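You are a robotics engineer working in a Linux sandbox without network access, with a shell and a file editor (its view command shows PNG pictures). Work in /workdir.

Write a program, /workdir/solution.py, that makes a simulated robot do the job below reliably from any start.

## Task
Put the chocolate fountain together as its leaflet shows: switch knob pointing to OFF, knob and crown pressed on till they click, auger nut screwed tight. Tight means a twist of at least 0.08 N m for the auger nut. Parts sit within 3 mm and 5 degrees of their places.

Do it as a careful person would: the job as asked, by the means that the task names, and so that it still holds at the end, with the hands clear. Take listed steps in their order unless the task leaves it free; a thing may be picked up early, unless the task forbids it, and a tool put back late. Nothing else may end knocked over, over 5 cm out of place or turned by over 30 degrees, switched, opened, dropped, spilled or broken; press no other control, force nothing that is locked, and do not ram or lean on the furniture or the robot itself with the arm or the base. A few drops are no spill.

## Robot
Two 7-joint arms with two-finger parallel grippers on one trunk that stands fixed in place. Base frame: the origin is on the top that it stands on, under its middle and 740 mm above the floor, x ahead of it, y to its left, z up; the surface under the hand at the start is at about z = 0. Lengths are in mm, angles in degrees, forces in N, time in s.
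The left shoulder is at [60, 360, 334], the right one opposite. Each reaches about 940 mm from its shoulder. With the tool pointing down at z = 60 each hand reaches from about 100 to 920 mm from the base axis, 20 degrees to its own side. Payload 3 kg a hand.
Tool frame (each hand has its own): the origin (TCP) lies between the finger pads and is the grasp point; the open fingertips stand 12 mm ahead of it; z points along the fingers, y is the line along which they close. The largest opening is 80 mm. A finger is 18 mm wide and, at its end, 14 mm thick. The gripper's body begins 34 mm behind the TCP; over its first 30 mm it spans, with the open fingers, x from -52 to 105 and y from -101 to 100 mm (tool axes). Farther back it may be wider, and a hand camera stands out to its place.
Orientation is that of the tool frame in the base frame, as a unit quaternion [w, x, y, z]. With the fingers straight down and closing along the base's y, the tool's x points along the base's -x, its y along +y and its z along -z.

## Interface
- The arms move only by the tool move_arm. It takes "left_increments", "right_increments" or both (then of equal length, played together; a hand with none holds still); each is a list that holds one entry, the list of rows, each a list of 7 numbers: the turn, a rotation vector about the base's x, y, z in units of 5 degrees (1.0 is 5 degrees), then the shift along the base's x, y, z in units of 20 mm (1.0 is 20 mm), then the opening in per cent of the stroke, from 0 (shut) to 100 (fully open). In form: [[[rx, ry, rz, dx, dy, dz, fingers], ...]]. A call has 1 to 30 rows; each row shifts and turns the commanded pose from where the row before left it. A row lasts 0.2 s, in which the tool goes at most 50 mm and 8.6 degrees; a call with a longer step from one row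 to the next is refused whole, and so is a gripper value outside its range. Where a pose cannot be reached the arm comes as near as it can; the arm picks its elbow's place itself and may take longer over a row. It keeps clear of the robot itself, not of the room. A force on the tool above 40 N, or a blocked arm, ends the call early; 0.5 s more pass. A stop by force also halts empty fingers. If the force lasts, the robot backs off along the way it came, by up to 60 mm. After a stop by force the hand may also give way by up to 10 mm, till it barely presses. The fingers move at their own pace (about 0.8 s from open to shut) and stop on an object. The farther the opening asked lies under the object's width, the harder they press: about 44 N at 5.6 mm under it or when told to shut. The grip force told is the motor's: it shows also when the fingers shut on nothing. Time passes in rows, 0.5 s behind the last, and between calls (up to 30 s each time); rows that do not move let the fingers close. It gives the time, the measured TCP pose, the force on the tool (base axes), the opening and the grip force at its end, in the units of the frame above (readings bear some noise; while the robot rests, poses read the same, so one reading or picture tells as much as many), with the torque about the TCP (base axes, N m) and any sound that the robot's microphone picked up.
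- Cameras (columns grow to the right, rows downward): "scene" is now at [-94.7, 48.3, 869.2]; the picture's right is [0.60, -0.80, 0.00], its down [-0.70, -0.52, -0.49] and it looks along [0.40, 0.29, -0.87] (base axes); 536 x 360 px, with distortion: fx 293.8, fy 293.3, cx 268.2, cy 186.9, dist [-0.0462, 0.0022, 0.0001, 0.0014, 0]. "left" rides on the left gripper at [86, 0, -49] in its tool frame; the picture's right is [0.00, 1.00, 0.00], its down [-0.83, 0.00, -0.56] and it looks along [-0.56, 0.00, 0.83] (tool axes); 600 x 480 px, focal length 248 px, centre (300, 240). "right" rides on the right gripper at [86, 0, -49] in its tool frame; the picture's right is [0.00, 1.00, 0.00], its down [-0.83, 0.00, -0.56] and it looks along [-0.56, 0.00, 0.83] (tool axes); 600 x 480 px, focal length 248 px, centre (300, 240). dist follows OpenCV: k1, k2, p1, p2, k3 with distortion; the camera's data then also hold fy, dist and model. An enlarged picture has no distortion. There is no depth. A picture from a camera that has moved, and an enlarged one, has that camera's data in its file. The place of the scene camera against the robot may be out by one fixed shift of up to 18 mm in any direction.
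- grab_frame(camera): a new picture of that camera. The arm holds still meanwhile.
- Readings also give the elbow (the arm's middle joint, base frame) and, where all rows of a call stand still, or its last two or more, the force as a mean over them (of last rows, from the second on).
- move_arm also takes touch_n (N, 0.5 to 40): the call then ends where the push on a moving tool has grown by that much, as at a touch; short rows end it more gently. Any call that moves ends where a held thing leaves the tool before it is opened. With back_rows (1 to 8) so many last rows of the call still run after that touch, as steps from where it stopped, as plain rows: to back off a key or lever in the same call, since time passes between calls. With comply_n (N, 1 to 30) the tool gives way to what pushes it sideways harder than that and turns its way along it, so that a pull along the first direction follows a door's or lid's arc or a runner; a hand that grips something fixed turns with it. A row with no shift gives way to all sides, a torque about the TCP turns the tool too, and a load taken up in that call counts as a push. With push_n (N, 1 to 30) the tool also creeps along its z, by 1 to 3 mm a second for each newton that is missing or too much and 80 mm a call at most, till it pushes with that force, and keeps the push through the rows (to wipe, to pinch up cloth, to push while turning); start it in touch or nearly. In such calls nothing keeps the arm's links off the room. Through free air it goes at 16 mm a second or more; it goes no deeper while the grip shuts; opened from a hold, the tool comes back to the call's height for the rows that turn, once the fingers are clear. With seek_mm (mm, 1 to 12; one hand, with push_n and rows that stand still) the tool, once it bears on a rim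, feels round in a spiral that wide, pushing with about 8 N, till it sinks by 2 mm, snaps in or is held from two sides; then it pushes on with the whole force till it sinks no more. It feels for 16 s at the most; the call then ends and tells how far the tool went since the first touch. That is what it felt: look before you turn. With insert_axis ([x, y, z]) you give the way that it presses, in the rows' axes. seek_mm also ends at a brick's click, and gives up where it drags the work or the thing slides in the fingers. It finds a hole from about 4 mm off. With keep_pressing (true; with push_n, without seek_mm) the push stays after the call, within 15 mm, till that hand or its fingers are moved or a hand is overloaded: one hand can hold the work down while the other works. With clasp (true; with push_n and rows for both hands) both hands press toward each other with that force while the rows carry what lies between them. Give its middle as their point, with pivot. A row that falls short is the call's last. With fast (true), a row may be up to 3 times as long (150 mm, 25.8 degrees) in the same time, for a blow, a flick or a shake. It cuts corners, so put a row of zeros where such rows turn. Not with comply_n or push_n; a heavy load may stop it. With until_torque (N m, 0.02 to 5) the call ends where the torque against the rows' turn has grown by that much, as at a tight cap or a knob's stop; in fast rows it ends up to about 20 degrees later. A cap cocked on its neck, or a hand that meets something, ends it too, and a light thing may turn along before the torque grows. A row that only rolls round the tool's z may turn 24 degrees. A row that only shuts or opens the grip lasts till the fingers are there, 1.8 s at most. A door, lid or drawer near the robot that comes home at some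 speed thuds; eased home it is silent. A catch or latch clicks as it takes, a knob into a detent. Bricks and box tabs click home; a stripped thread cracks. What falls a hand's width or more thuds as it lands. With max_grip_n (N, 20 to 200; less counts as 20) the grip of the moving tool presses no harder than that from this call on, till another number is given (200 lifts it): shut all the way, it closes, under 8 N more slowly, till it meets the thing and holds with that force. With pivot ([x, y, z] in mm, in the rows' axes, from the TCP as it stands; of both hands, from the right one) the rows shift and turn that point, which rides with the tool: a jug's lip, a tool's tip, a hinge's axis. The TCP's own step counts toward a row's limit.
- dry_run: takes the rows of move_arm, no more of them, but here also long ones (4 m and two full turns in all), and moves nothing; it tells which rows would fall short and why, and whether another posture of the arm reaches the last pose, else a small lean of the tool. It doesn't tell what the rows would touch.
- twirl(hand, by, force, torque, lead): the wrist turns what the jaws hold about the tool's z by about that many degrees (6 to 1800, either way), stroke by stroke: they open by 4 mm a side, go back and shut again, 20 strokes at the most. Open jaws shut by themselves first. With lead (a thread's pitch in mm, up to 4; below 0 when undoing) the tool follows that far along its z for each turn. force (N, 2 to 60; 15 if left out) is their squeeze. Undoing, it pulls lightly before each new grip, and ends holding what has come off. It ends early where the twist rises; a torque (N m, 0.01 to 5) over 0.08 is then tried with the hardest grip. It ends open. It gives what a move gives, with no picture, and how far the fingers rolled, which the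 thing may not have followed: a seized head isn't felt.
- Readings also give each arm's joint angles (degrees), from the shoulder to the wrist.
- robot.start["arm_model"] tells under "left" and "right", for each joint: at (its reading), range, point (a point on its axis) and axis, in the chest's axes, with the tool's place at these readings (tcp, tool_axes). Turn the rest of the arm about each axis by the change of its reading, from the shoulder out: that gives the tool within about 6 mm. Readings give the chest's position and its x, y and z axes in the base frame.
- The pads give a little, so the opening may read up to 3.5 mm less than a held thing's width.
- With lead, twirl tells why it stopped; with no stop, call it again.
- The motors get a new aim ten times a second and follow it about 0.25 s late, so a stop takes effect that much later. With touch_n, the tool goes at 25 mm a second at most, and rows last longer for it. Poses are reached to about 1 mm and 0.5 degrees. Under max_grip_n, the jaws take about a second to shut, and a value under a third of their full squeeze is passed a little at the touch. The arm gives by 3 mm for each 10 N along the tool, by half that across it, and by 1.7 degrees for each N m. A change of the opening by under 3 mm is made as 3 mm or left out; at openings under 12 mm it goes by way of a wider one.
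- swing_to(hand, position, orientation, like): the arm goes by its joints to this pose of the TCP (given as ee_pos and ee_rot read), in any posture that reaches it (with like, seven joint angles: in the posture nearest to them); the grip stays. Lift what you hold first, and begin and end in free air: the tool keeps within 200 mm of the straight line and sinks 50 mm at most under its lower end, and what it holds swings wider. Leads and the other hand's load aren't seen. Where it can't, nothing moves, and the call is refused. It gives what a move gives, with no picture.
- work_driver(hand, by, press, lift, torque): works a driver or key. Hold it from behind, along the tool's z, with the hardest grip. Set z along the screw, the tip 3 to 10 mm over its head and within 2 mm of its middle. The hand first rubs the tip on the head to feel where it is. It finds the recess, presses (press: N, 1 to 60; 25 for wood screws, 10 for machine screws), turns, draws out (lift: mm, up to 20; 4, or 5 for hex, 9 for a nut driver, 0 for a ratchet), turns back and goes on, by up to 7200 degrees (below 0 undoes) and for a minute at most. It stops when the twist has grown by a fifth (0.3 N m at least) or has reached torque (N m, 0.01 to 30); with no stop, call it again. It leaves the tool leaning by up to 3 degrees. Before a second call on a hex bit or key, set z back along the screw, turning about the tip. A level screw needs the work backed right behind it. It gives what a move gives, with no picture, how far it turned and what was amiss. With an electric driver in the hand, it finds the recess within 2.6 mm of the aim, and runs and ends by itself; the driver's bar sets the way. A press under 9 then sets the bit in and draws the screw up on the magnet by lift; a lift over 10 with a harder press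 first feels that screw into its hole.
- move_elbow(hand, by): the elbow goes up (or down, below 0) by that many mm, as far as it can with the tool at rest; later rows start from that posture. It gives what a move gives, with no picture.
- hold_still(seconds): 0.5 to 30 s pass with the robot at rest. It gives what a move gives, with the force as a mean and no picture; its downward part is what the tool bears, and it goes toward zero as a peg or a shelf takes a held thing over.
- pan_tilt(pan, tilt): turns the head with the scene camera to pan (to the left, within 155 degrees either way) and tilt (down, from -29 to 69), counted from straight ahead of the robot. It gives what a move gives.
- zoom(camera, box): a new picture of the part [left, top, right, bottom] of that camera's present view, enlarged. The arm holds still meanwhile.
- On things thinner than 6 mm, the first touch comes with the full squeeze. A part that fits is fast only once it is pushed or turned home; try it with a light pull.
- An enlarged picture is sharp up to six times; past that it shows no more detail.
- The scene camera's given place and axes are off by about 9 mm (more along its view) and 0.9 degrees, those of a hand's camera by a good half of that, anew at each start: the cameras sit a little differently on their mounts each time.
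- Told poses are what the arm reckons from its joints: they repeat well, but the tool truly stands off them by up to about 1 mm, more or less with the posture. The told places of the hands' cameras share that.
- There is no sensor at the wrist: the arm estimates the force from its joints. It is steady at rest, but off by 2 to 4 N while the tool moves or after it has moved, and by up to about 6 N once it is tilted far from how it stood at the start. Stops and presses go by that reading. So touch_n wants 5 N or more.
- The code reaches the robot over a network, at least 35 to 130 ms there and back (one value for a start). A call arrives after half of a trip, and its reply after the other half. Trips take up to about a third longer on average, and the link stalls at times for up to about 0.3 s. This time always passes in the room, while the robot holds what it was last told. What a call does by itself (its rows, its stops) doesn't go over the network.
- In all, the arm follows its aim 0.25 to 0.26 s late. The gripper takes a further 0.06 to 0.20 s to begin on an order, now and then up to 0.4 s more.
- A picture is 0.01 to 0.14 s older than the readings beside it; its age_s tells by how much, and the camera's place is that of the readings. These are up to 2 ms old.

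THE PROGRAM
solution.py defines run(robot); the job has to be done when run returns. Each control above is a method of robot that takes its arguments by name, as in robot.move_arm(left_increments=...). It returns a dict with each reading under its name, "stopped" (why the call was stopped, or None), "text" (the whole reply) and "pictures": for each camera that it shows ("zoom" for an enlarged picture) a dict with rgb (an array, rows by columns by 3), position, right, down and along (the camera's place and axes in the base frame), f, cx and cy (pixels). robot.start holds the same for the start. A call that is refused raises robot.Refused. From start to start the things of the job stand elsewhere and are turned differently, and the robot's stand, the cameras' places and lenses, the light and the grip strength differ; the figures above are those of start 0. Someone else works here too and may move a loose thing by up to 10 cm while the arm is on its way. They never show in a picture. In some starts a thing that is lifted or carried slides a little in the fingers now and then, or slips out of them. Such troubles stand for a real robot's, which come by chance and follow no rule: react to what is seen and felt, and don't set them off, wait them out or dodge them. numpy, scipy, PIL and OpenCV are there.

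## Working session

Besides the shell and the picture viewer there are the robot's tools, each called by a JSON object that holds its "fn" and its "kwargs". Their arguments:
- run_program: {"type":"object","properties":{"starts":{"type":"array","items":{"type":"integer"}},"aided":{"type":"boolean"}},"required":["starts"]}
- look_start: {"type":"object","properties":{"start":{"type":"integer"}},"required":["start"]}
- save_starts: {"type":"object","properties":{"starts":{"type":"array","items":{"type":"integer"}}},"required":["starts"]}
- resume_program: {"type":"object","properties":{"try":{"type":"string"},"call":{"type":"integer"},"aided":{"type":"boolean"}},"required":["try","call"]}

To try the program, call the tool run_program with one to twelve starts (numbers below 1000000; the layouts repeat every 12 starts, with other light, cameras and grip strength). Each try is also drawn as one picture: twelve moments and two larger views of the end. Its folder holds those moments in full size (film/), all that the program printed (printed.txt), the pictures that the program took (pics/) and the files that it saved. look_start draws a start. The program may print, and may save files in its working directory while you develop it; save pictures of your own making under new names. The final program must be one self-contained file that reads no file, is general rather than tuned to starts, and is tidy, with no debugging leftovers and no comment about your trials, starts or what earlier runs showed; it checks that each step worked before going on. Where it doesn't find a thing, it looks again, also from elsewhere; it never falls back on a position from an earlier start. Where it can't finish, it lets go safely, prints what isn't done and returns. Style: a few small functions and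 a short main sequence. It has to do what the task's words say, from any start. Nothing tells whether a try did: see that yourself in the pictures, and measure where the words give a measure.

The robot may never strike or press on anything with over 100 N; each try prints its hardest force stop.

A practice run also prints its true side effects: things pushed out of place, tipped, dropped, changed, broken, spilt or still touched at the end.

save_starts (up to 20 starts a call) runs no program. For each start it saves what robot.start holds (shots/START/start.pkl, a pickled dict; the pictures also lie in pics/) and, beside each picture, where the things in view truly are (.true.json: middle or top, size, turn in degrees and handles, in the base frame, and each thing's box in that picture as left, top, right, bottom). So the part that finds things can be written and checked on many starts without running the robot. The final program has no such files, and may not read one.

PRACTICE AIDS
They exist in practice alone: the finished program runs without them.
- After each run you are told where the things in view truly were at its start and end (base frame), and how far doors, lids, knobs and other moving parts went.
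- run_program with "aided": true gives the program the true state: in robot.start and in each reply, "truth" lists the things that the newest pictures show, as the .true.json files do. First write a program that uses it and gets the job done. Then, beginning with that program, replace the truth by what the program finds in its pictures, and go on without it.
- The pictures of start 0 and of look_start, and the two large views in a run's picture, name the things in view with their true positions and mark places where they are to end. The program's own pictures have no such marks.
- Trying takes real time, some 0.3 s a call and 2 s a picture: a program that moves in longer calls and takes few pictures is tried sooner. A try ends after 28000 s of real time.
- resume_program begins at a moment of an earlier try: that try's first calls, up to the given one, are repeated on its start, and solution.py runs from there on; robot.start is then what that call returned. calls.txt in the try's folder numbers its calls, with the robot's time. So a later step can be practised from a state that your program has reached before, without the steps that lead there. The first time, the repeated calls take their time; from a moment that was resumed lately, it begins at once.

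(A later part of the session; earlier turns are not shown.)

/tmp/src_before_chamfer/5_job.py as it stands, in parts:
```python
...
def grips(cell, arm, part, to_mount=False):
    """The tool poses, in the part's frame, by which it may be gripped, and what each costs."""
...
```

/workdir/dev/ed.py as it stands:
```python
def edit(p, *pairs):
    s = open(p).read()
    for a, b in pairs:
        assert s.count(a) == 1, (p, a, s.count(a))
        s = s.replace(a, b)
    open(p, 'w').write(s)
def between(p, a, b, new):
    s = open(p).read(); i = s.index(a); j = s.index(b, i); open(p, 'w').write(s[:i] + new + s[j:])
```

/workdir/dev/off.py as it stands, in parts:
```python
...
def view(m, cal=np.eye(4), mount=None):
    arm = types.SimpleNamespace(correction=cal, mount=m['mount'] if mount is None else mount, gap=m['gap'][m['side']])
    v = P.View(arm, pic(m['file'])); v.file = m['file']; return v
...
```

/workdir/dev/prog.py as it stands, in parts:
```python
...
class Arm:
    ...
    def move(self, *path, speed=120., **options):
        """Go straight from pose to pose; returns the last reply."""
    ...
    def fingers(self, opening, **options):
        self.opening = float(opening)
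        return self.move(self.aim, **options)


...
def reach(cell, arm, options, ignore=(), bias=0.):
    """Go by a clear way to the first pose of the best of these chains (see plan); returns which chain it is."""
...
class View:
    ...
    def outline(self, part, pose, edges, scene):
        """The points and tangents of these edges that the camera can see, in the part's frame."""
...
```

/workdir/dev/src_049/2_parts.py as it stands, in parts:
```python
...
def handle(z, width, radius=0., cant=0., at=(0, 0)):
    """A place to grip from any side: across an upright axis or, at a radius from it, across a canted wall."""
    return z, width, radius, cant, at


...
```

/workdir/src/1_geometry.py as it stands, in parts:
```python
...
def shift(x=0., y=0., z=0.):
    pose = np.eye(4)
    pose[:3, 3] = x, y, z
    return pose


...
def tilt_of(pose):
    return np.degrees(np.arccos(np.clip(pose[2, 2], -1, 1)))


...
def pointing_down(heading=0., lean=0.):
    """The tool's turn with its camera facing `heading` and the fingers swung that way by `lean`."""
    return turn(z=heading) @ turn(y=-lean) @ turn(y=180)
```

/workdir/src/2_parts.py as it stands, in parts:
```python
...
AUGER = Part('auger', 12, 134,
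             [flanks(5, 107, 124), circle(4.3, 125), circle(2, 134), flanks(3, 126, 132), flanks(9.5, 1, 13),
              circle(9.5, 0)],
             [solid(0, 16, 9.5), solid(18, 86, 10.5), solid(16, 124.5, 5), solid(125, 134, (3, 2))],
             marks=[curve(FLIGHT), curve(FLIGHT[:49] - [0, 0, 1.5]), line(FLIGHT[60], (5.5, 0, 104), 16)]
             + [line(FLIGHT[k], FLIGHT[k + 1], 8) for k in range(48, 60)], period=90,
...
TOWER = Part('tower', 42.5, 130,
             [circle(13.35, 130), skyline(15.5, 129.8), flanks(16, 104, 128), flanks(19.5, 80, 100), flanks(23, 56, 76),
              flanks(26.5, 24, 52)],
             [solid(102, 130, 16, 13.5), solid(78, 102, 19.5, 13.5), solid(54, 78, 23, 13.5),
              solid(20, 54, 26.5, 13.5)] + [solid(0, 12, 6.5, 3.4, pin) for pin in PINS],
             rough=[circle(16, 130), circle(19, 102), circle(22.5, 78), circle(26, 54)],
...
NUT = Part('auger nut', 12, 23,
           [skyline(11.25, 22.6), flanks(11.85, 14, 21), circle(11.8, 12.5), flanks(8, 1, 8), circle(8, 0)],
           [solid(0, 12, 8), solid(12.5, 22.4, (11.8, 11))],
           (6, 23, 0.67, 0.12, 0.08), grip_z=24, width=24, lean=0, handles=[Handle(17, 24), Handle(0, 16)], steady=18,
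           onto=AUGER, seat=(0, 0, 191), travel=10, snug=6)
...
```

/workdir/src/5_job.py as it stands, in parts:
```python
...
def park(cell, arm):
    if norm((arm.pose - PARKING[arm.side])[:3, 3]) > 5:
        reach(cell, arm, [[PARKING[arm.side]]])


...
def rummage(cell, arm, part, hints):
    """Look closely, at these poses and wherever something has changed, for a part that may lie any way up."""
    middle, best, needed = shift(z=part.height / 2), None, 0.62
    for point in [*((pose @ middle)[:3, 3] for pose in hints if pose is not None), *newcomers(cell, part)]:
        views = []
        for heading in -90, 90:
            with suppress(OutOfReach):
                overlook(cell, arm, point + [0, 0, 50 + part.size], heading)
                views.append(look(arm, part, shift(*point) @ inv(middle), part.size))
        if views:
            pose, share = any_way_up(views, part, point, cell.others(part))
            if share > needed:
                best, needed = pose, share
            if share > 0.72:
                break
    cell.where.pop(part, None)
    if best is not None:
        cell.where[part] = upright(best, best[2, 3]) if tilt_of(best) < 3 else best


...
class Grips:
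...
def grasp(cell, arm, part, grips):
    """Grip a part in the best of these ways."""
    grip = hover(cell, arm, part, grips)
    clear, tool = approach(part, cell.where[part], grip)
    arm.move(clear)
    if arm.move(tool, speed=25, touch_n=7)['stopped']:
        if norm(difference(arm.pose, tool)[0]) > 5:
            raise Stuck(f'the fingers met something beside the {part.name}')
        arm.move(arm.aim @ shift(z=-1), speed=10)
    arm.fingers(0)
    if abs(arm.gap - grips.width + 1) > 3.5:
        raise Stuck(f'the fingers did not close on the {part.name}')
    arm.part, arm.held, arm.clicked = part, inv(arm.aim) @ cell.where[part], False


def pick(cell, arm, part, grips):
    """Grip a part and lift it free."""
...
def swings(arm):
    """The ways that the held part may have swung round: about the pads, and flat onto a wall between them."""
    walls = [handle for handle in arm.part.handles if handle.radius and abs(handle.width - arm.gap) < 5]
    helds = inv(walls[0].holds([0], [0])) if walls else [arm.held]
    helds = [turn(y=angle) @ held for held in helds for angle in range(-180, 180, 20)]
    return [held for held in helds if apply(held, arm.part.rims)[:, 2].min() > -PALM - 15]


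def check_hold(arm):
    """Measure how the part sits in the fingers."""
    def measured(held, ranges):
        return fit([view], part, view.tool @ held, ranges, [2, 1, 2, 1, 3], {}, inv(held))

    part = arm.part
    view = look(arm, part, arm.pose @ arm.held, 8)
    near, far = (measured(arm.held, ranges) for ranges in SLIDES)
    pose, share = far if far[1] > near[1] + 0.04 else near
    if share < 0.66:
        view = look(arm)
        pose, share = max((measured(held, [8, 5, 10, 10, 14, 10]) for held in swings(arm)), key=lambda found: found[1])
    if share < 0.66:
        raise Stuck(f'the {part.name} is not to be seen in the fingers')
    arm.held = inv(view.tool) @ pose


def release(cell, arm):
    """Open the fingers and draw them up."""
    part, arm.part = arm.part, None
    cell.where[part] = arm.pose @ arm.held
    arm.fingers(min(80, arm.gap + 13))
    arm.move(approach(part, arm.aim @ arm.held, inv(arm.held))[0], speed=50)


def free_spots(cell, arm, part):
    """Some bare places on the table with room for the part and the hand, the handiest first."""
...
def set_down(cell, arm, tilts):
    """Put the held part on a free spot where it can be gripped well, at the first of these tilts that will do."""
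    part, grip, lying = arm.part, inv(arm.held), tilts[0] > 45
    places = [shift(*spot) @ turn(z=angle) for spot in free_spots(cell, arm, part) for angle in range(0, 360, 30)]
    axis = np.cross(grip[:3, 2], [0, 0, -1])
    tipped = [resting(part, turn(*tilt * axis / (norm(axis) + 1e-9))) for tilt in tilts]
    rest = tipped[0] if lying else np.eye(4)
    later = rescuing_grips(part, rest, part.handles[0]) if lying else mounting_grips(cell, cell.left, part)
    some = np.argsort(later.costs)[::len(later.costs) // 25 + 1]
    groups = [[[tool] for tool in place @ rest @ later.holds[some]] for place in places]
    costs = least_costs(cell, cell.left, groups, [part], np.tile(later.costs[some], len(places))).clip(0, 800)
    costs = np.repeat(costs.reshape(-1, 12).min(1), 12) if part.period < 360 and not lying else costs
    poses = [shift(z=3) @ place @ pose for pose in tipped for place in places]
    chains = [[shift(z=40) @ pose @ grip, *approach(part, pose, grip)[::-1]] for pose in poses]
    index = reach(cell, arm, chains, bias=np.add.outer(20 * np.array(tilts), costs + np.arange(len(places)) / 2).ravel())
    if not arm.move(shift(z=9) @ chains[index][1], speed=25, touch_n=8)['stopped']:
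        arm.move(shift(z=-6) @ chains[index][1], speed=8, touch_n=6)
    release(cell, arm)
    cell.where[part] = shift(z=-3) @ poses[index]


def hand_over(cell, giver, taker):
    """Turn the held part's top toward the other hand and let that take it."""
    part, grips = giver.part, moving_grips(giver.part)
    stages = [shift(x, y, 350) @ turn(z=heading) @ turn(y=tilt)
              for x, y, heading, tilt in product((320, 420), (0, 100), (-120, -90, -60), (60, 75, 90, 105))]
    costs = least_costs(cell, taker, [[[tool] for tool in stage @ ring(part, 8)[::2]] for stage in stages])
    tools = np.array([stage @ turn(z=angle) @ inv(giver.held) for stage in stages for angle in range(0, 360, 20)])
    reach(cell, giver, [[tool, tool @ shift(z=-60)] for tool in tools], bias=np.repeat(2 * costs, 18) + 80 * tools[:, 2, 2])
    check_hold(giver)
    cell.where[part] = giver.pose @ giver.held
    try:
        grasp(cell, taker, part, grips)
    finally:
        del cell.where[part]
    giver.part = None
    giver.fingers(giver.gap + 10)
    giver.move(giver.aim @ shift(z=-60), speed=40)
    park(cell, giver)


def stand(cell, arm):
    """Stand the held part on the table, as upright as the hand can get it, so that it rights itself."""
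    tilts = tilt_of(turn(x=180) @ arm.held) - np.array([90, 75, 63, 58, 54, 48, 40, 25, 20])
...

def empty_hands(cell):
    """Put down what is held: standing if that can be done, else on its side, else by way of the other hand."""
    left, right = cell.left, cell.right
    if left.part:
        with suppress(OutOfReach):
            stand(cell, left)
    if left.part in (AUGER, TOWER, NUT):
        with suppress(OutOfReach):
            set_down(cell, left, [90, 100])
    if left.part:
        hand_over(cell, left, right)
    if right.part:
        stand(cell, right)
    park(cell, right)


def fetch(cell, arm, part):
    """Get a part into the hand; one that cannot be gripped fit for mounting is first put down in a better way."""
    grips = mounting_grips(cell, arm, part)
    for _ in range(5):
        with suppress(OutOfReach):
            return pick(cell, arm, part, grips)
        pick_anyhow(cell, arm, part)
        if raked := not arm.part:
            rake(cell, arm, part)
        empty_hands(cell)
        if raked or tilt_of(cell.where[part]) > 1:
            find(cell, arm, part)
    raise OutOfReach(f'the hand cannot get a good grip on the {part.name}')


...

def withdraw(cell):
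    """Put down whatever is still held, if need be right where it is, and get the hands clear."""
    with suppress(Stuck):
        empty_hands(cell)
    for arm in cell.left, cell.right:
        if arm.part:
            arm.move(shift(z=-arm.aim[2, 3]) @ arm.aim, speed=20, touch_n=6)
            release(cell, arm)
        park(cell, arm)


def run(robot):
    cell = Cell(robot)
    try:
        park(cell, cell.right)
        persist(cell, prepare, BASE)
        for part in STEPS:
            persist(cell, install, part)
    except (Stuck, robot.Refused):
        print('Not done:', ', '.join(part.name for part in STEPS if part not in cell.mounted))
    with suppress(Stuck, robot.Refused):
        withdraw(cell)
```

```bash
cd /workdir; cat > /tmp/e.py <<'EOF'
from ed import *
edit('src/5_job.py',
("""abs(handle.width - arm.gap) < 5]""", """abs(handle.width - arm.gap) < 8]"""),
("""        pose, share = max((measured(held, [8, 5, 10, 10, 14, 10]) for held in swings(arm)), key=lambda found: found[1])
""", """        pose, share = max((measured(held, [8, 5, 10, 10, 14, 10]) for held in swings(arm)),
                          key=lambda found: found[1] * min(40, len(view.outline(part, found[0], part.edges, {})[0])))
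"""),
("""    if abs(arm.gap - grips.width + 1) > 3.5:
""", """    least = grips.width - 4.5 if tilt_of(cell.where[part]) < 30 else 0.8        # a fallen part may swing round
    if not least < arm.gap < grips.width + 2.5:
"""),
("""        with suppress(OutOfReach):
            return pick(cell, arm, part, grips)


def rake""", """        with suppress(OutOfReach):
            pick(cell, arm, part, grips)
            break
    if arm.part and tilt_of(pose) > 30:
        with suppress(Stuck):
            check_hold(arm)


def rake"""),
("""    try:
        grasp(cell, taker, part, grips)
    finally:
""", """    try:
        grasp(cell, taker, part, grips)
    except Stuck:
        taker.fingers(part.width + 12)
        taker.move(taker.aim @ shift(z=-45), speed=40)
        raise
    finally:
"""),
("""    park(cell, giver)


def stand""", """    park(cell, giver)
    check_hold(taker)


def stand"""),
)
between('src/5_job.py', 'def empty_hands(cell):', 'def fetch(', '''def lay_down(cell, arm):
    """Lower the held part onto a free spot till it touches, however it hangs in the fingers."""
    tools = [shift(*spot[:2], 14) @ pointing_down(heading)
             for spot in free_spots(cell, arm, arm.part) for heading in range(0, 360, 30)]
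    index = reach(cell, arm, [[shift(z=2 * arm.part.size + 20) @ tool] for tool in tools], bias=np.arange(len(tools)) / 2)
    arm.move(tools[index], speed=25, touch_n=6)
    release(cell, arm)


def empty_hands(cell):
    """Put down what is held: standing if that can be done, else on its side, by way of the other hand, or anyhow."""
    left, right = cell.left, cell.right
    if left.part:
        with suppress(OutOfReach):
            stand(cell, left)
    if left.part in (AUGER, TOWER, NUT):
        with suppress(OutOfReach):
            set_down(cell, left, [90, 100])
    if left.part:
        with suppress(Stuck):
            hand_over(cell, left, right)
    if right.part:
        with suppress(OutOfReach):
            stand(cell, right)
    for arm in right, left:
        if arm.part:
            lay_down(cell, arm)
        if arm is right:
            park(cell, arm)


''')
edit('src/5_job.py',
("""        if raked or tilt_of(cell.where[part]) > 1:""", """        if raked or part not in cell.where or tilt_of(cell.where[part]) > 1:"""),
("""    some = np.argsort(later.costs)[::len(later.costs) // 25 + 1]
""", """    some = np.argsort(later.costs)[::len(later.costs) // 25 + 1]
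"""))
between('src/5_job.py', 'def withdraw(cell):', 'def run(robot):', '''def withdraw(cell):
    """Put down whatever is still held and get the hands clear."""
    for arm in cell.right, cell.left:
        with suppress(Stuck, cell.robot.Refused):
            if arm.part:
                lay_down(cell, arm)
            park(cell, arm)


''')
edit('src/5_job.py', ("""    with suppress(Stuck, robot.Refused):
        withdraw(cell)""", """    withdraw(cell)"""))
EOF
PYTHONPATH=dev python3 /tmp/e.py; grep -n "def empty_hands" -A24 src/5_job.py
```

```text
443:def empty_hands(cell):
444-    """Put down what is held: standing if that can be done, else on its side, by way of the other hand, or anyhow."""
445-    left, right = cell.left, cell.right
446-    if left.part:
447-        with suppress(OutOfReach):
448-            stand(cell, left)
449-    if left.part in (AUGER, TOWER, NUT):
450-        with suppress(OutOfReach):
451-            set_down(cell, left, [90, 100])
452-    if left.part:
453-        with suppress(Stuck):
454-            hand_over(cell, left, right)
455-    if right.part:
456-        with suppress(OutOfReach):
457-            stand(cell, right)
458-    for arm in right, left:
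459-        if arm.part:
460-            lay_down(cell, arm)
461-        if arm is right:
462-            park(cell, arm)
463-
464-
465-def fetch(cell, arm, part):
466-    """Get a part into the hand; one that cannot be gripped fit for mounting is first put down in a better way."""
467-    grips = mounting_grips(cell, arm, part)
```

```bash
cd /workdir; cat > /tmp/e.py <<'EOF'
from ed import *
edit('src/5_job.py',
("""    for arm in right, left:
        if arm.part:
            lay_down(cell, arm)
        if arm is right:
            park(cell, arm)
""", """    if right.part:
        lay_down(cell, right)
    park(cell, right)
    if left.part:
        lay_down(cell, left)
"""))
EOF
PYTHONPATH=dev python3 /tmp/e.py; dev/build.sh dev/dbg.py dev/x7.py; cd dev; export OMP_NUM_THREADS=1 OPENBLAS_NUM_THREADS=1; (/usr/bin/time -v python3 t20.py 3 7 2>&1 | egrep -v "^\s+(Page|Swaps|File|Socket|Signals|Vol|Invol|Major|Minor|Average|Exit|System|Percent|Command)" ) & python3 t20.py 5 10; wait
```

```text
1662 solution.py
bash: line 276: /usr/bin/time: No such file or directory
5 base r 341.0
   base [382.5 471.4   0. ] ['0/143', '20/149']
   switch knob ['48/168', '48/169', '48/99', '31/133', '31/133', '31/160'] 7s
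   basin ['8/139', '8/139', '8/162'] 2s
   auger ['19/162', '19/162', '19/159'] 2s
   tower ['0/129', '0/129', '0/158'] 2s
   large tier ['0/162', '0/161'] 2s
   medium tier ['41/162', '41/121', '0/151', '0/169'] 8s
   small tier ['8/167', '8/162'] 1s
   crown ['0/161', '0/166'] 1s
   auger nut ['41/167', '41/121', '0/151', '0/164'] 3s
10 base r 343.0
   base [382.4 478.4   0. ] ['41/167', '41/121', '0/151', '0/164', '20/150', '0/143', '20/151']
   switch knob ['31/170', '31/170', '31/138', '31/136', '31/136', '31/159'] 4s
   basin ['8/138', '8/138', '8/161'] 1s
   auger ['19/168', '19/168', '19/159'] 1s
   tower ['0/140', '0/140', '0/157'] 2s
   large tier ['0/163', '0/161'] 1s
   medium tier ['41/166', '41/121', '0/151', '0/168'] 4s
   small tier ['8/168', '8/162'] 1s
   crown ['0/152', '0/162'] 1s
   auger nut ['0/170', '0/164'] 1s
```

{"fn": "run_program", "kwargs": {"starts": [92,93,94,95,96,97,98,99,100,101,102,103], "aided": true}}

```text
start 92: the program ran to its end; ended at 1048 s after 582 calls; force stops 0; side effects: none; picture: runs/050_start92/film.png
truly, at the start (base frame, mm): fountain base middle [316.0, 471.0, 40.0], turned -91.0 degrees; steel basin middle [385.0, 690.0, 22.0], turned -65.0 degrees; auger middle [180.0, 654.0, 79.0], turned -81.0 degrees; tower middle [202.0, 754.0, 65.0], turned -71.0 degrees; large tier middle [404.0, 312.0, 13.0], turned -94.0 degrees; medium tier middle [249.0, 327.0, 13.0], turned -90.0 degrees; small tier middle [310.0, 195.0, 12.0], turned -90.0 degrees; switch knob middle [125.0, 226.0, 9.0], turned -22.0 degrees; crown middle [392.0, 152.0, 9.0], turned -55.0 degrees; auger nut middle [204.0, 581.0, 12.0], turned -103.0 degrees; pump leaflet middle [589.0, 140.0, 133.0], turned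 -90.0 degrees; thumb nut middle [309.0, -76.0, 123.0], turned -90.0 degrees; thumb nut middle [265.0, 1.0, 123.0], turned -90.0 degrees; clamp ring middle [265.0, -39.0, 116.0], turned -90.0 degrees; pump housing middle [265.0, -67.0, 97.0], turned -90.0 degrees; thumb nut middle [221.0, -76.0, 123.0], turned -90.0 degrees
truly, at the end (base frame, mm): fountain base middle [342.0, 481.0, 40.0], turned -89.0 degrees; steel basin middle [370.0, 482.0, 74.0], turned -88.0 degrees; auger middle [370.0, 482.0, 133.0], turned -90.0 degrees; tower middle [366.0, 474.0, 120.0], turned 152.0 degrees; large tier middle [369.0, 482.0, 108.0], turned -32.0 degrees; medium tier middle [369.0, 481.0, 135.0], turned 31.0 degrees; small tier middle [369.0, 481.0, 159.0], turned 58.0 degrees; switch knob middle [268.0, 479.0, 35.0], turned -89.0 degrees; crown middle [370.0, 481.0, 185.0], turned 37.0 degrees; auger nut middle [370.0, 482.0, 203.0], turned -101.0 degrees; thumb nut middle [309.0, -76.0, 123.0], turned -90.0 degrees; drying stand middle [180.0, 654.0, 12.0], turned -101.0 degrees; thumb nut middle [221.0, -76.0, 123.0], turned -90.0 degrees; clamp ring middle [265.0, -39.0, 116.0], turned -90.0 degrees; pump housing middle [265.0, -67.0, 97.0], turned -90.0 degrees; lock cap middle [265.0, -50.0, 94.0], turned -90.0 degrees
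Trouble: the large tier is not where it was expected.
Trouble: the auger nut does not sit right.
Trouble: the auger nut does not sit right.
Trouble: the auger nut does not sit right.
Trouble: the auger nut does not sit right.
Trouble: the auger nut does not sit right.
Trouble: the auger nut does not sit right.
Not done: auger nut
t 1048.2 calls 582

start 93: the program ran to its end; ended at 865 s after 425 calls; force stops 0; side effects: none; picture: runs/050_start93/film.png
truly, at the start (base frame, mm): fountain base middle [352.0, 480.0, 40.0], turned -91.0 degrees; steel basin middle [386.0, 692.0, 22.0], turned -68.0 degrees; auger middle [215.0, 649.0, 79.0], turned -76.0 degrees; tower middle [202.0, 794.0, 65.0], turned -52.0 degrees; large tier middle [400.0, 312.0, 13.0], turned -94.0 degrees; medium tier middle [232.0, 315.0, 13.0], turned -77.0 degrees; small tier middle [310.0, 195.0, 12.0], turned -90.0 degrees; switch knob middle [215.0, 218.0, 9.0], turned -48.0 degrees; crown middle [439.0, 192.0, 9.0], turned -95.0 degrees; pump leaflet middle [589.0, 140.0, 133.0], turned -90.0 degrees; fountain leaflet middle [589.0, 570.0, 133.0], turned -90.0 degrees; prize wheel leaflet middle [675.0, -187.0, 133.0], turned 0.0 degrees; thumb nut middle [309.0, -76.0, 123.0], turned -90.0 degrees; thumb nut middle [265.0, 1.0, 123.0], turned -90.0 degrees; drying stand middle [215.0, 649.0, 12.0], turned -96.0 degrees; clamp ring middle [265.0, -39.0, 116.0], turned -90.0 degrees
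truly, at the end (base frame, mm): fountain base middle [352.0, 480.0, 40.0], turned -91.0 degrees; steel basin middle [379.0, 479.0, 74.0], turned -91.0 degrees; auger middle [379.0, 479.0, 133.0], turned 90.0 degrees; tower middle [375.0, 472.0, 120.0], turned 149.0 degrees; large tier middle [380.0, 478.0, 108.0], turned -31.0 degrees; medium tier middle [380.0, 478.0, 135.0], turned 45.0 degrees; small tier middle [380.0, 478.0, 159.0], turned 61.0 degrees; switch knob middle [277.0, 482.0, 35.0], turned -91.0 degrees; crown middle [380.0, 478.0, 185.0], turned 82.0 degrees; auger nut middle [379.0, 479.0, 203.0], turned -109.0 degrees; thumb nut middle [309.0, -76.0, 123.0], turned -90.0 degrees; drying stand middle [215.0, 649.0, 12.0], turned -96.0 degrees; thumb nut middle [221.0, -76.0, 123.0], turned -90.0 degrees; clamp ring middle [265.0, -39.0, 116.0], turned -90.0 degrees; pump housing middle [265.0, -67.0, 97.0], turned -90.0 degrees; lock cap middle [265.0, -50.0, 94.0], turned -90.0 degrees
Trouble: the basin is not where it was expected.
Trouble: BLOCKED auger [-1.04 -1.07 26.57] [ 0.9 -0.4 -0.5]
Trouble: BLOCKED auger [-0.66 -0.77 26.75] [-1.2 -0.5  0.8]
t 864.5 calls 425

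start 94: the program ran to its end; ended at 734 s after 374 calls; force stops 0; side effects: none; picture: runs/050_start94/film.png
truly, at the start (base frame, mm): fountain base middle [355.0, 476.0, 40.0], turned -85.0 degrees; steel basin middle [381.0, 703.0, 22.0], turned -72.0 degrees; auger middle [146.0, 596.0, 79.0], turned -46.0 degrees; tower middle [234.0, 812.0, 65.0], turned -17.0 degrees; large tier middle [400.0, 310.0, 13.0], turned -90.0 degrees; medium tier middle [234.0, 307.0, 13.0], turned -102.0 degrees; small tier middle [310.0, 195.0, 12.0], turned -90.0 degrees; switch knob middle [163.0, 190.0, 9.0], turned -35.0 degrees; crown middle [440.0, 188.0, 9.0], turned -73.0 degrees; auger nut middle [221.0, 619.0, 12.0], turned -89.0 degrees; pump leaflet middle [589.0, 140.0, 133.0], turned -90.0 degrees; thumb nut middle [309.0, -76.0, 123.0], turned -90.0 degrees; thumb nut middle [265.0, 1.0, 123.0], turned -90.0 degrees; clamp ring middle [265.0, -39.0, 116.0], turned -90.0 degrees; pump housing middle [265.0, -67.0, 97.0], turned -90.0 degrees; thumb nut middle [221.0, -76.0, 123.0], turned -90.0 degrees
truly, at the end (base frame, mm): fountain base middle [321.0, 520.0, 40.0], turned -78.0 degrees; steel basin middle [347.0, 526.0, 74.0], turned -78.0 degrees; auger middle [348.0, 526.0, 133.0], turned 8.0 degrees; tower middle [341.0, 532.0, 120.0], turned 43.0 degrees; large tier middle [347.0, 526.0, 108.0], turned 43.0 degrees; medium tier middle [347.0, 526.0, 135.0], turned -2.0 degrees; small tier middle [346.0, 525.0, 159.0], turned 42.0 degrees; switch knob middle [248.0, 505.0, 35.0], turned -79.0 degrees; crown middle [347.0, 526.0, 185.0], turned 59.0 degrees; auger nut middle [348.0, 526.0, 203.0], turned -163.0 degrees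; thumb nut middle [309.0, -76.0, 123.0], turned -90.0 degrees; thumb nut middle [221.0, -76.0, 123.0], turned -90.0 degrees; clamp ring middle [265.0, -39.0, 116.0], turned -90.0 degrees; pump housing middle [265.0, -67.0, 97.0], turned -90.0 degrees; drying stand middle [146.0, 596.0, 12.0], turned -66.0 degrees; coin trap middle [265.0, -50.0, 86.0], turned -90.0 degrees
Trouble: the base is not where it was expected.
t 734.4 calls 374

start 95: the program ran to its end; ended at 781 s after 404 calls; force stops 0; side effects: none; picture: runs/050_start95/film.png
truly, at the start (base frame, mm): fountain base middle [355.0, 481.0, 40.0], turned -89.0 degrees; steel basin middle [385.0, 690.0, 22.0], turned -65.0 degrees; auger middle [147.0, 621.0, 79.0], turned -42.0 degrees; tower middle [221.0, 766.0, 65.0], turned -42.0 degrees; large tier middle [389.0, 316.0, 13.0], turned -85.0 degrees; medium tier middle [221.0, 333.0, 13.0], turned -98.0 degrees; small tier middle [310.0, 195.0, 12.0], turned -90.0 degrees; switch knob middle [231.0, 196.0, 9.0], turned 4.0 degrees; crown middle [403.0, 138.0, 9.0], turned -91.0 degrees; auger nut middle [174.0, 524.0, 12.0], turned -102.0 degrees; pump leaflet middle [589.0, 140.0, 133.0], turned -90.0 degrees; thumb nut middle [309.0, -76.0, 123.0], turned -90.0 degrees; thumb nut middle [265.0, 1.0, 123.0], turned -90.0 degrees; drying stand middle [147.0, 621.0, 12.0], turned -62.0 degrees; clamp ring middle [265.0, -39.0, 116.0], turned -90.0 degrees; prize wheel leaflet middle [675.0, -186.0, 133.0], turned 0.0 degrees
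truly, at the end (base frame, mm): fountain base middle [355.0, 481.0, 40.0], turned -89.0 degrees; steel basin middle [383.0, 482.0, 74.0], turned -90.0 degrees; auger middle [382.0, 481.0, 133.0], turned -5.0 degrees; tower middle [379.0, 475.0, 120.0], turned 150.0 degrees; large tier middle [383.0, 482.0, 108.0], turned -54.0 degrees; medium tier middle [384.0, 482.0, 135.0], turned 15.0 degrees; small tier middle [384.0, 482.0, 159.0], turned 78.0 degrees; switch knob middle [281.0, 479.0, 35.0], turned -88.0 degrees; crown middle [383.0, 482.0, 185.0], turned -39.0 degrees; auger nut middle [382.0, 481.0, 203.0], turned -13.0 degrees; thumb nut middle [309.0, -76.0, 123.0], turned -90.0 degrees; thumb nut middle [221.0, -76.0, 123.0], turned -90.0 degrees; clamp ring middle [265.0, -39.0, 116.0], turned -90.0 degrees; drying stand middle [147.0, 621.0, 12.0], turned -62.0 degrees; pump housing middle [265.0, -67.0, 97.0], turned -90.0 degrees; lock cap middle [265.0, -50.0, 94.0], turned -90.0 degrees
Trouble: the small tier slipped out of the fingers.
t 780.8 calls 404

start 96: the program ran to its end; ended at 947 s after 482 calls; force stops 0; side effects: none; picture: runs/050_start96/film.png
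truly, at the start (base frame, mm): fountain base middle [335.0, 466.0, 40.0], turned -92.0 degrees; steel basin middle [385.0, 690.0, 22.0], turned -65.0 degrees; auger middle [199.0, 650.0, 79.0], turned -86.0 degrees; tower middle [236.0, 808.0, 65.0], turned -31.0 degrees; large tier middle [400.0, 310.0, 13.0], turned -90.0 degrees; medium tier middle [217.0, 311.0, 13.0], turned -100.0 degrees; small tier middle [310.0, 195.0, 12.0], turned -90.0 degrees; switch knob middle [110.0, 253.0, 9.0], turned -20.0 degrees; crown middle [402.0, 175.0, 9.0], turned -70.0 degrees; auger nut middle [176.0, 554.0, 12.0], turned -99.0 degrees; pump leaflet middle [589.0, 140.0, 133.0], turned -90.0 degrees; drying stand middle [199.0, 650.0, 12.0], turned -106.0 degrees; thumb nut middle [309.0, -76.0, 123.0], turned -90.0 degrees; thumb nut middle [265.0, 1.0, 123.0], turned -90.0 degrees; clamp ring middle [265.0, -39.0, 116.0], turned -90.0 degrees; prize wheel leaflet middle [675.0, -187.0, 133.0], turned 0.0 degrees
truly, at the end (base frame, mm): fountain base middle [335.0, 466.0, 40.0], turned -92.0 degrees; steel basin middle [361.0, 466.0, 74.0], turned -91.0 degrees; auger middle [362.0, 465.0, 133.0], turned -93.0 degrees; tower middle [357.0, 472.0, 120.0], turned 29.0 degrees; large tier middle [361.0, 465.0, 108.0], turned -57.0 degrees; medium tier middle [361.0, 465.0, 135.0], turned 18.0 degrees; small tier middle [361.0, 465.0, 159.0], turned 57.0 degrees; switch knob middle [260.0, 469.0, 35.0], turned -92.0 degrees; crown middle [361.0, 465.0, 185.0], turned 119.0 degrees; auger nut middle [362.0, 465.0, 203.0], turned -75.0 degrees; thumb nut middle [309.0, -76.0, 123.0], turned -90.0 degrees; drying stand middle [199.0, 649.0, 12.0], turned -106.0 degrees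; thumb nut middle [221.0, -76.0, 123.0], turned -90.0 degrees; clamp ring middle [265.0, -39.0, 116.0], turned -90.0 degrees; pump housing middle [265.0, -67.0, 97.0], turned -90.0 degrees; lock cap middle [265.0, -50.0, 94.0], turned -90.0 degrees
Trouble: the crown slipped out of the fingers.
t 947.3 calls 482

start 97: the program ran to its end; ended at 756 s after 377 calls; force stops 0; side effects: none; picture: runs/050_start97/film.png
truly, at the start (base frame, mm): fountain base middle [345.0, 480.0, 40.0], turned -93.0 degrees; steel basin middle [385.0, 690.0, 22.0], turned -65.0 degrees; auger middle [223.0, 688.0, 79.0], turned -52.0 degrees; tower middle [121.0, 655.0, 65.0], turned -57.0 degrees; large tier middle [400.0, 310.0, 13.0], turned -90.0 degrees; medium tier middle [269.0, 330.0, 13.0], turned -95.0 degrees; small tier middle [310.0, 195.0, 12.0], turned -90.0 degrees; switch knob middle [170.0, 248.0, 9.0], turned 8.0 degrees; crown middle [416.0, 200.0, 9.0], turned -81.0 degrees; auger nut middle [185.0, 471.0, 12.0], turned -77.0 degrees; pump leaflet middle [589.0, 140.0, 133.0], turned -90.0 degrees; thumb nut middle [309.0, -76.0, 123.0], turned -90.0 degrees; drying stand middle [223.0, 688.0, 12.0], turned -72.0 degrees; thumb nut middle [265.0, 1.0, 123.0], turned -90.0 degrees; clamp ring middle [265.0, -39.0, 116.0], turned -90.0 degrees; prize wheel leaflet middle [675.0, -186.0, 133.0], turned 0.0 degrees
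truly, at the end (base frame, mm): fountain base middle [345.0, 480.0, 40.0], turned -94.0 degrees; steel basin middle [371.0, 479.0, 74.0], turned -93.0 degrees; auger middle [372.0, 479.0, 133.0], turned 82.0 degrees; tower middle [367.0, 486.0, 120.0], turned 27.0 degrees; large tier middle [371.0, 479.0, 108.0], turned -37.0 degrees; medium tier middle [371.0, 479.0, 135.0], turned 55.0 degrees; small tier middle [370.0, 478.0, 159.0], turned 60.0 degrees; switch knob middle [270.0, 485.0, 35.0], turned -93.0 degrees; crown middle [371.0, 479.0, 185.0], turned 87.0 degrees; auger nut middle [372.0, 479.0, 203.0], turned -76.0 degrees; thumb nut middle [309.0, -76.0, 123.0], turned -90.0 degrees; drying stand middle [223.0, 688.0, 12.0], turned -72.0 degrees; thumb nut middle [221.0, -76.0, 123.0], turned -90.0 degrees; clamp ring middle [265.0, -39.0, 116.0], turned -90.0 degrees; pump housing middle [265.0, -67.0, 97.0], turned -90.0 degrees; lock cap middle [265.0, -50.0, 94.0], turned -90.0 degrees
t 756.2 calls 377

start 98: the program ran to its end; ended at 756 s after 376 calls; force stops 0; side effects: none; picture: runs/050_start98/film.png
truly, at the start (base frame, mm): fountain base middle [357.0, 466.0, 40.0], turned -89.0 degrees; steel basin middle [385.0, 690.0, 22.0], turned -65.0 degrees; auger middle [219.0, 636.0, 79.0], turned -93.0 degrees; tower middle [367.0, 831.0, 65.0], turned -39.0 degrees; large tier middle [400.0, 310.0, 13.0], turned -90.0 degrees; medium tier middle [208.0, 315.0, 13.0], turned -103.0 degrees; small tier middle [310.0, 195.0, 12.0], turned -90.0 degrees; switch knob middle [208.0, 216.0, 9.0], turned -46.0 degrees; crown middle [449.0, 160.0, 9.0], turned -75.0 degrees; pump leaflet middle [589.0, 140.0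, 133.0], turned -90.0 degrees; thumb nut middle [309.0, -76.0, 123.0], turned -90.0 degrees; fountain leaflet middle [589.0, 570.0, 133.0], turned -90.0 degrees; thumb nut middle [265.0, 1.0, 123.0], turned -90.0 degrees; prize wheel leaflet middle [675.0, -187.0, 133.0], turned 0.0 degrees; drying stand middle [219.0, 636.0, 12.0], turned -113.0 degrees; clamp ring middle [265.0, -39.0, 116.0], turned -90.0 degrees
truly, at the end (base frame, mm): fountain base middle [357.0, 466.0, 40.0], turned -90.0 degrees; steel basin middle [384.0, 467.0, 74.0], turned -90.0 degrees; auger middle [384.0, 467.0, 133.0], turned 88.0 degrees; tower middle [380.0, 459.0, 120.0], turned 150.0 degrees; large tier middle [383.0, 466.0, 108.0], turned -28.0 degrees; medium tier middle [383.0, 466.0, 135.0], turned 135.0 degrees; small tier middle [383.0, 466.0, 159.0], turned 61.0 degrees; switch knob middle [282.0, 466.0, 35.0], turned -89.0 degrees; crown middle [384.0, 466.0, 185.0], turned 40.0 degrees; auger nut middle [384.0, 467.0, 203.0], turned 78.0 degrees; thumb nut middle [309.0, -76.0, 123.0], turned -90.0 degrees; drying stand middle [219.0, 636.0, 12.0], turned -113.0 degrees; thumb nut middle [221.0, -76.0, 123.0], turned -90.0 degrees; clamp ring middle [265.0, -39.0, 116.0], turned -90.0 degrees; pump housing middle [265.0, -67.0, 97.0], turned -90.0 degrees; lock cap middle [265.0, -50.0, 94.0], turned -90.0 degrees
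t 756.3 calls 376

start 99: the program ran to its end; ended at 778 s after 398 calls; force stops 0; side effects: none; picture: runs/050_start99/film.png
truly, at the start (base frame, mm): fountain base middle [357.0, 477.0, 40.0], turned -96.0 degrees; steel basin middle [385.0, 690.0, 22.0], turned -65.0 degrees; tower middle [133.0, 739.0, 65.0], turned -3.0 degrees; large tier middle [400.0, 310.0, 13.0], turned -90.0 degrees; medium tier middle [215.0, 317.0, 13.0], turned -82.0 degrees; small tier middle [310.0, 195.0, 12.0], turned -90.0 degrees; switch knob middle [100.0, 240.0, 9.0], turned 0.0 degrees; crown middle [439.0, 185.0, 9.0], turned -76.0 degrees; auger nut middle [189.0, 508.0, 12.0], turned -119.0 degrees; pump leaflet middle [589.0, 140.0, 133.0], turned -90.0 degrees; prize wheel leaflet middle [675.0, -187.0, 133.0], turned 0.0 degrees; thumb nut middle [309.0, -76.0, 123.0], turned -90.0 degrees; thumb nut middle [265.0, 1.0, 123.0], turned -90.0 degrees; fountain leaflet middle [589.0, 570.0, 133.0], turned -90.0 degrees; clamp ring middle [265.0, -39.0, 116.0], turned -90.0 degrees; pump housing middle [265.0, -67.0, 97.0], turned -90.0 degrees
truly, at the end (base frame, mm): fountain base middle [373.0, 525.0, 40.0], turned -93.0 degrees; steel basin middle [399.0, 523.0, 74.0], turned -93.0 degrees; auger middle [400.0, 523.0, 133.0], turned -8.0 degrees; tower middle [395.0, 530.0, 120.0], turned 27.0 degrees; large tier middle [399.0, 523.0, 108.0], turned 54.0 degrees; medium tier middle [399.0, 523.0, 135.0], turned -175.0 degrees; small tier middle [398.0, 523.0, 159.0], turned 89.0 degrees; switch knob middle [298.0, 529.0, 35.0], turned -94.0 degrees; crown middle [399.0, 523.0, 185.0], turned 47.0 degrees; auger nut middle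 [400.0, 523.0, 203.0], turned 87.0 degrees; thumb nut middle [309.0, -76.0, 123.0], turned -90.0 degrees; drying stand middle [174.0, 642.0, 12.0], turned -79.0 degrees; thumb nut middle [221.0, -76.0, 123.0], turned -90.0 degrees; clamp ring middle [265.0, -39.0, 116.0], turned -90.0 degrees; pump housing middle [265.0, -67.0, 97.0], turned -90.0 degrees; lock cap middle [265.0, -50.0, 94.0], turned -90.0 degrees
Trouble: the base is not where it was expected.
t 777.7 calls 398

start 100: the program ran to its end; ended at 731 s after 377 calls; force stops 0; side effects: none; picture: runs/050_start100/film.png
truly, at the start (base frame, mm): fountain base middle [351.0, 479.0, 40.0], turned -96.0 degrees; steel basin middle [385.0, 690.0, 22.0], turned -65.0 degrees; large tier middle [400.0, 310.0, 13.0], turned -90.0 degrees; medium tier middle [263.0, 315.0, 13.0], turned -80.0 degrees; small tier middle [310.0, 195.0, 12.0], turned -90.0 degrees; switch knob middle [168.0, 284.0, 9.0], turned -39.0 degrees; crown middle [446.0, 157.0, 9.0], turned -67.0 degrees; pump leaflet middle [589.0, 140.0, 133.0], turned -90.0 degrees; prize wheel leaflet middle [675.0, -187.0, 133.0], turned 0.0 degrees; fountain leaflet middle [589.0, 570.0, 133.0], turned -90.0 degrees; thumb nut middle [309.0, -76.0, 123.0], turned -90.0 degrees; thumb nut middle [265.0, 1.0, 123.0], turned -90.0 degrees; clamp ring middle [265.0, -39.0, 116.0], turned -90.0 degrees; pump housing middle [265.0, -67.0, 97.0], turned -90.0 degrees; feeder leaflet middle [791.0, 320.0, 133.0], turned 90.0 degrees; thumb nut middle [221.0, -76.0, 123.0], turned -90.0 degrees
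truly, at the end (base frame, mm): fountain base middle [351.0, 479.0, 40.0], turned -96.0 degrees; steel basin middle [377.0, 476.0, 74.0], turned -95.0 degrees; auger middle [378.0, 476.0, 133.0], turned 83.0 degrees; tower middle [373.0, 470.0, 120.0], turned 145.0 degrees; large tier middle [377.0, 476.0, 108.0], turned -37.0 degrees; medium tier middle [378.0, 476.0, 135.0], turned -88.0 degrees; small tier middle [378.0, 477.0, 159.0], turned 55.0 degrees; switch knob middle [277.0, 486.0, 35.0], turned -96.0 degrees; crown middle [378.0, 477.0, 185.0], turned 49.0 degrees; auger nut middle [378.0, 476.0, 203.0], turned 72.0 degrees; thumb nut middle [309.0, -76.0, 123.0], turned -90.0 degrees; drying stand middle [233.0, 641.0, 12.0], turned -84.0 degrees; thumb nut middle [221.0, -76.0, 123.0], turned -90.0 degrees; clamp ring middle [265.0, -39.0, 116.0], turned -90.0 degrees; pump housing middle [265.0, -67.0, 97.0], turned -90.0 degrees; lock cap middle [265.0, -50.0, 94.0], turned -90.0 degrees
t 731.0 calls 377

start 101: the program ran to its end; ended at 831 s after 407 calls; force stops 0; side effects: none; picture: runs/050_start101/film.png
truly, at the start (base frame, mm): fountain base middle [355.0, 470.0, 40.0], turned -87.0 degrees; steel basin middle [385.0, 690.0, 22.0], turned -65.0 degrees; auger middle [192.0, 628.0, 79.0], turned -78.0 degrees; tower middle [314.0, 837.0, 65.0], turned -58.0 degrees; large tier middle [400.0, 310.0, 13.0], turned -90.0 degrees; medium tier middle [258.0, 304.0, 13.0], turned -85.0 degrees; small tier middle [310.0, 195.0, 12.0], turned -90.0 degrees; switch knob middle [133.0, 256.0, 9.0], turned -13.0 degrees; crown middle [391.0, 209.0, 9.0], turned -82.0 degrees; auger nut middle [190.0, 501.0,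 12.0], turned -107.0 degrees; pump leaflet middle [589.0, 140.0, 133.0], turned -90.0 degrees; fountain leaflet middle [589.0, 570.0, 133.0], turned -90.0 degrees; drying stand middle [192.0, 628.0, 12.0], turned -98.0 degrees; thumb nut middle [309.0, -76.0, 123.0], turned -90.0 degrees; thumb nut middle [265.0, 1.0, 123.0], turned -90.0 degrees; clamp ring middle [265.0, -39.0, 116.0], turned -90.0 degrees
truly, at the end (base frame, mm): fountain base middle [355.0, 470.0, 40.0], turned -87.0 degrees; steel basin middle [383.0, 471.0, 74.0], turned -87.0 degrees; auger middle [382.0, 472.0, 133.0], turned -1.0 degrees; tower middle [379.0, 478.0, 120.0], turned 33.0 degrees; large tier middle [383.0, 471.0, 108.0], turned -28.0 degrees; medium tier middle [383.0, 472.0, 135.0], turned 42.0 degrees; small tier middle [383.0, 472.0, 159.0], turned 61.0 degrees; switch knob middle [281.0, 467.0, 35.0], turned -87.0 degrees; crown middle [383.0, 472.0, 185.0], turned -140.0 degrees; auger nut middle [382.0, 472.0, 203.0], turned -102.0 degrees; thumb nut middle [309.0, -76.0, 123.0], turned -90.0 degrees; thumb nut middle [221.0, -76.0, 123.0], turned -90.0 degrees; drying stand middle [192.0, 628.0, 12.0], turned -98.0 degrees; clamp ring middle [265.0, -39.0, 116.0], turned -90.0 degrees; pump housing middle [265.0, -67.0, 97.0], turned -90.0 degrees; lock cap middle [265.0, -50.0, 94.0], turned -90.0 degrees
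Trouble: the basin slipped out of the fingers.
t 830.9 calls 407

start 102: the program ran to its end; ended at 938 s after 470 calls; force stops 0; side effects: none; picture: runs/050_start102/film.png
truly, at the start (base frame, mm): fountain base middle [354.0, 481.0, 40.0], turned -94.0 degrees; steel basin middle [385.0, 690.0, 22.0], turned -65.0 degrees; auger middle [217.0, 645.0, 79.0], turned -66.0 degrees; tower middle [156.0, 745.0, 65.0], turned -5.0 degrees; large tier middle [400.0, 310.0, 13.0], turned -90.0 degrees; medium tier middle [261.0, 298.0, 13.0], turned -89.0 degrees; small tier middle [310.0, 195.0, 12.0], turned -90.0 degrees; switch knob middle [140.0, 257.0, 9.0], turned -24.0 degrees; crown middle [408.0, 202.0, 9.0], turned -92.0 degrees; auger nut middle [171.0, 430.0, 12.0], turned -95.0 degrees; pump leaflet middle [589.0, 140.0, 133.0], turned -90.0 degrees; thumb nut middle [309.0, -76.0, 123.0], turned -90.0 degrees; thumb nut middle [265.0, 1.0, 123.0], turned -90.0 degrees; drying stand middle [217.0, 645.0, 12.0], turned -86.0 degrees; clamp ring middle [265.0, -39.0, 116.0], turned -90.0 degrees; pump housing middle [265.0, -67.0, 97.0], turned -90.0 degrees
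truly, at the end (base frame, mm): fountain base middle [354.0, 481.0, 40.0], turned -94.0 degrees; steel basin middle [381.0, 480.0, 74.0], turned -94.0 degrees; auger middle [381.0, 479.0, 133.0], turned 81.0 degrees; tower middle [376.0, 473.0, 120.0], turned 146.0 degrees; large tier middle [380.0, 480.0, 108.0], turned -36.0 degrees; medium tier middle [381.0, 480.0, 135.0], turned -7.0 degrees; small tier middle [381.0, 480.0, 159.0], turned 53.0 degrees; switch knob middle [279.0, 486.0, 35.0], turned -93.0 degrees; crown middle [381.0, 480.0, 185.0], turned 148.0 degrees; auger nut middle [381.0, 479.0, 203.0], turned 138.0 degrees; thumb nut middle [309.0, -76.0, 123.0], turned -90.0 degrees; drying stand middle [217.0, 645.0, 12.0], turned -86.0 degrees; thumb nut middle [221.0, -76.0, 123.0], turned -90.0 degrees; clamp ring middle [265.0, -39.0, 116.0], turned -90.0 degrees; pump housing middle [265.0, -67.0, 97.0], turned -90.0 degrees; lock cap middle [265.0, -50.0, 94.0], turned -90.0 degrees
Trouble: the large tier slipped out of the fingers.
Trouble: the medium tier slipped out of the fingers.
Trouble: the medium tier slipped out of the fingers.
t 938.4 calls 470

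start 103: the program ran to its end; ended at 834 s after 403 calls; force stops 0; side effects: none; picture: runs/050_start103/film.png
truly, at the start (base frame, mm): fountain base middle [338.0, 490.0, 40.0], turned -90.0 degrees; steel basin middle [385.0, 690.0, 22.0], turned -65.0 degrees; auger middle [220.0, 659.0, 79.0], turned -71.0 degrees; tower middle [116.0, 635.0, 65.0], turned -36.0 degrees; large tier middle [386.0, 336.0, 13.0], turned -92.0 degrees; medium tier middle [195.0, 337.0, 13.0], turned -87.0 degrees; small tier middle [301.0, 213.0, 12.0], turned -96.0 degrees; switch knob middle [135.0, 210.0, 9.0], turned -33.0 degrees; crown middle [418.0, 232.0, 9.0], turned -108.0 degrees; pump leaflet middle [589.0, 140.0, 133.0], turned -90.0 degrees; thumb nut middle [309.0, -76.0, 123.0], turned -90.0 degrees; thumb nut middle [265.0, 1.0, 123.0], turned -90.0 degrees; clamp ring middle [265.0, -39.0, 116.0], turned -90.0 degrees; drying stand middle [220.0, 659.0, 12.0], turned -91.0 degrees; pump housing middle [265.0, -67.0, 97.0], turned -90.0 degrees; prize wheel leaflet middle [675.0, -187.0, 133.0], turned 0.0 degrees
truly, at the end (base frame, mm): fountain base middle [338.0, 490.0, 40.0], turned -90.0 degrees; steel basin middle [365.0, 489.0, 74.0], turned -89.0 degrees; auger middle [365.0, 490.0, 133.0], turned -5.0 degrees; tower middle [361.0, 496.0, 120.0], turned 31.0 degrees; large tier middle [365.0, 490.0, 108.0], turned -57.0 degrees; medium tier middle [365.0, 490.0, 135.0], turned 68.0 degrees; small tier middle [365.0, 489.0, 159.0], turned 27.0 degrees; switch knob middle [263.0, 490.0, 35.0], turned -90.0 degrees; crown middle [365.0, 489.0, 185.0], turned 12.0 degrees; auger nut middle [365.0, 490.0, 203.0],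 turned -53.0 degrees; thumb nut middle [309.0, -76.0, 123.0], turned -90.0 degrees; drying stand middle [220.0, 659.0, 12.0], turned -91.0 degrees; thumb nut middle [221.0, -76.0, 123.0], turned -90.0 degrees; clamp ring middle [265.0, -39.0, 116.0], turned -90.0 degrees; pump housing middle [265.0, -67.0, 97.0], turned -90.0 degrees; lock cap middle [265.0, -50.0, 94.0], turned -90.0 degrees
Trouble: the small tier is not where it was expected.
t 833.9 calls 403
```

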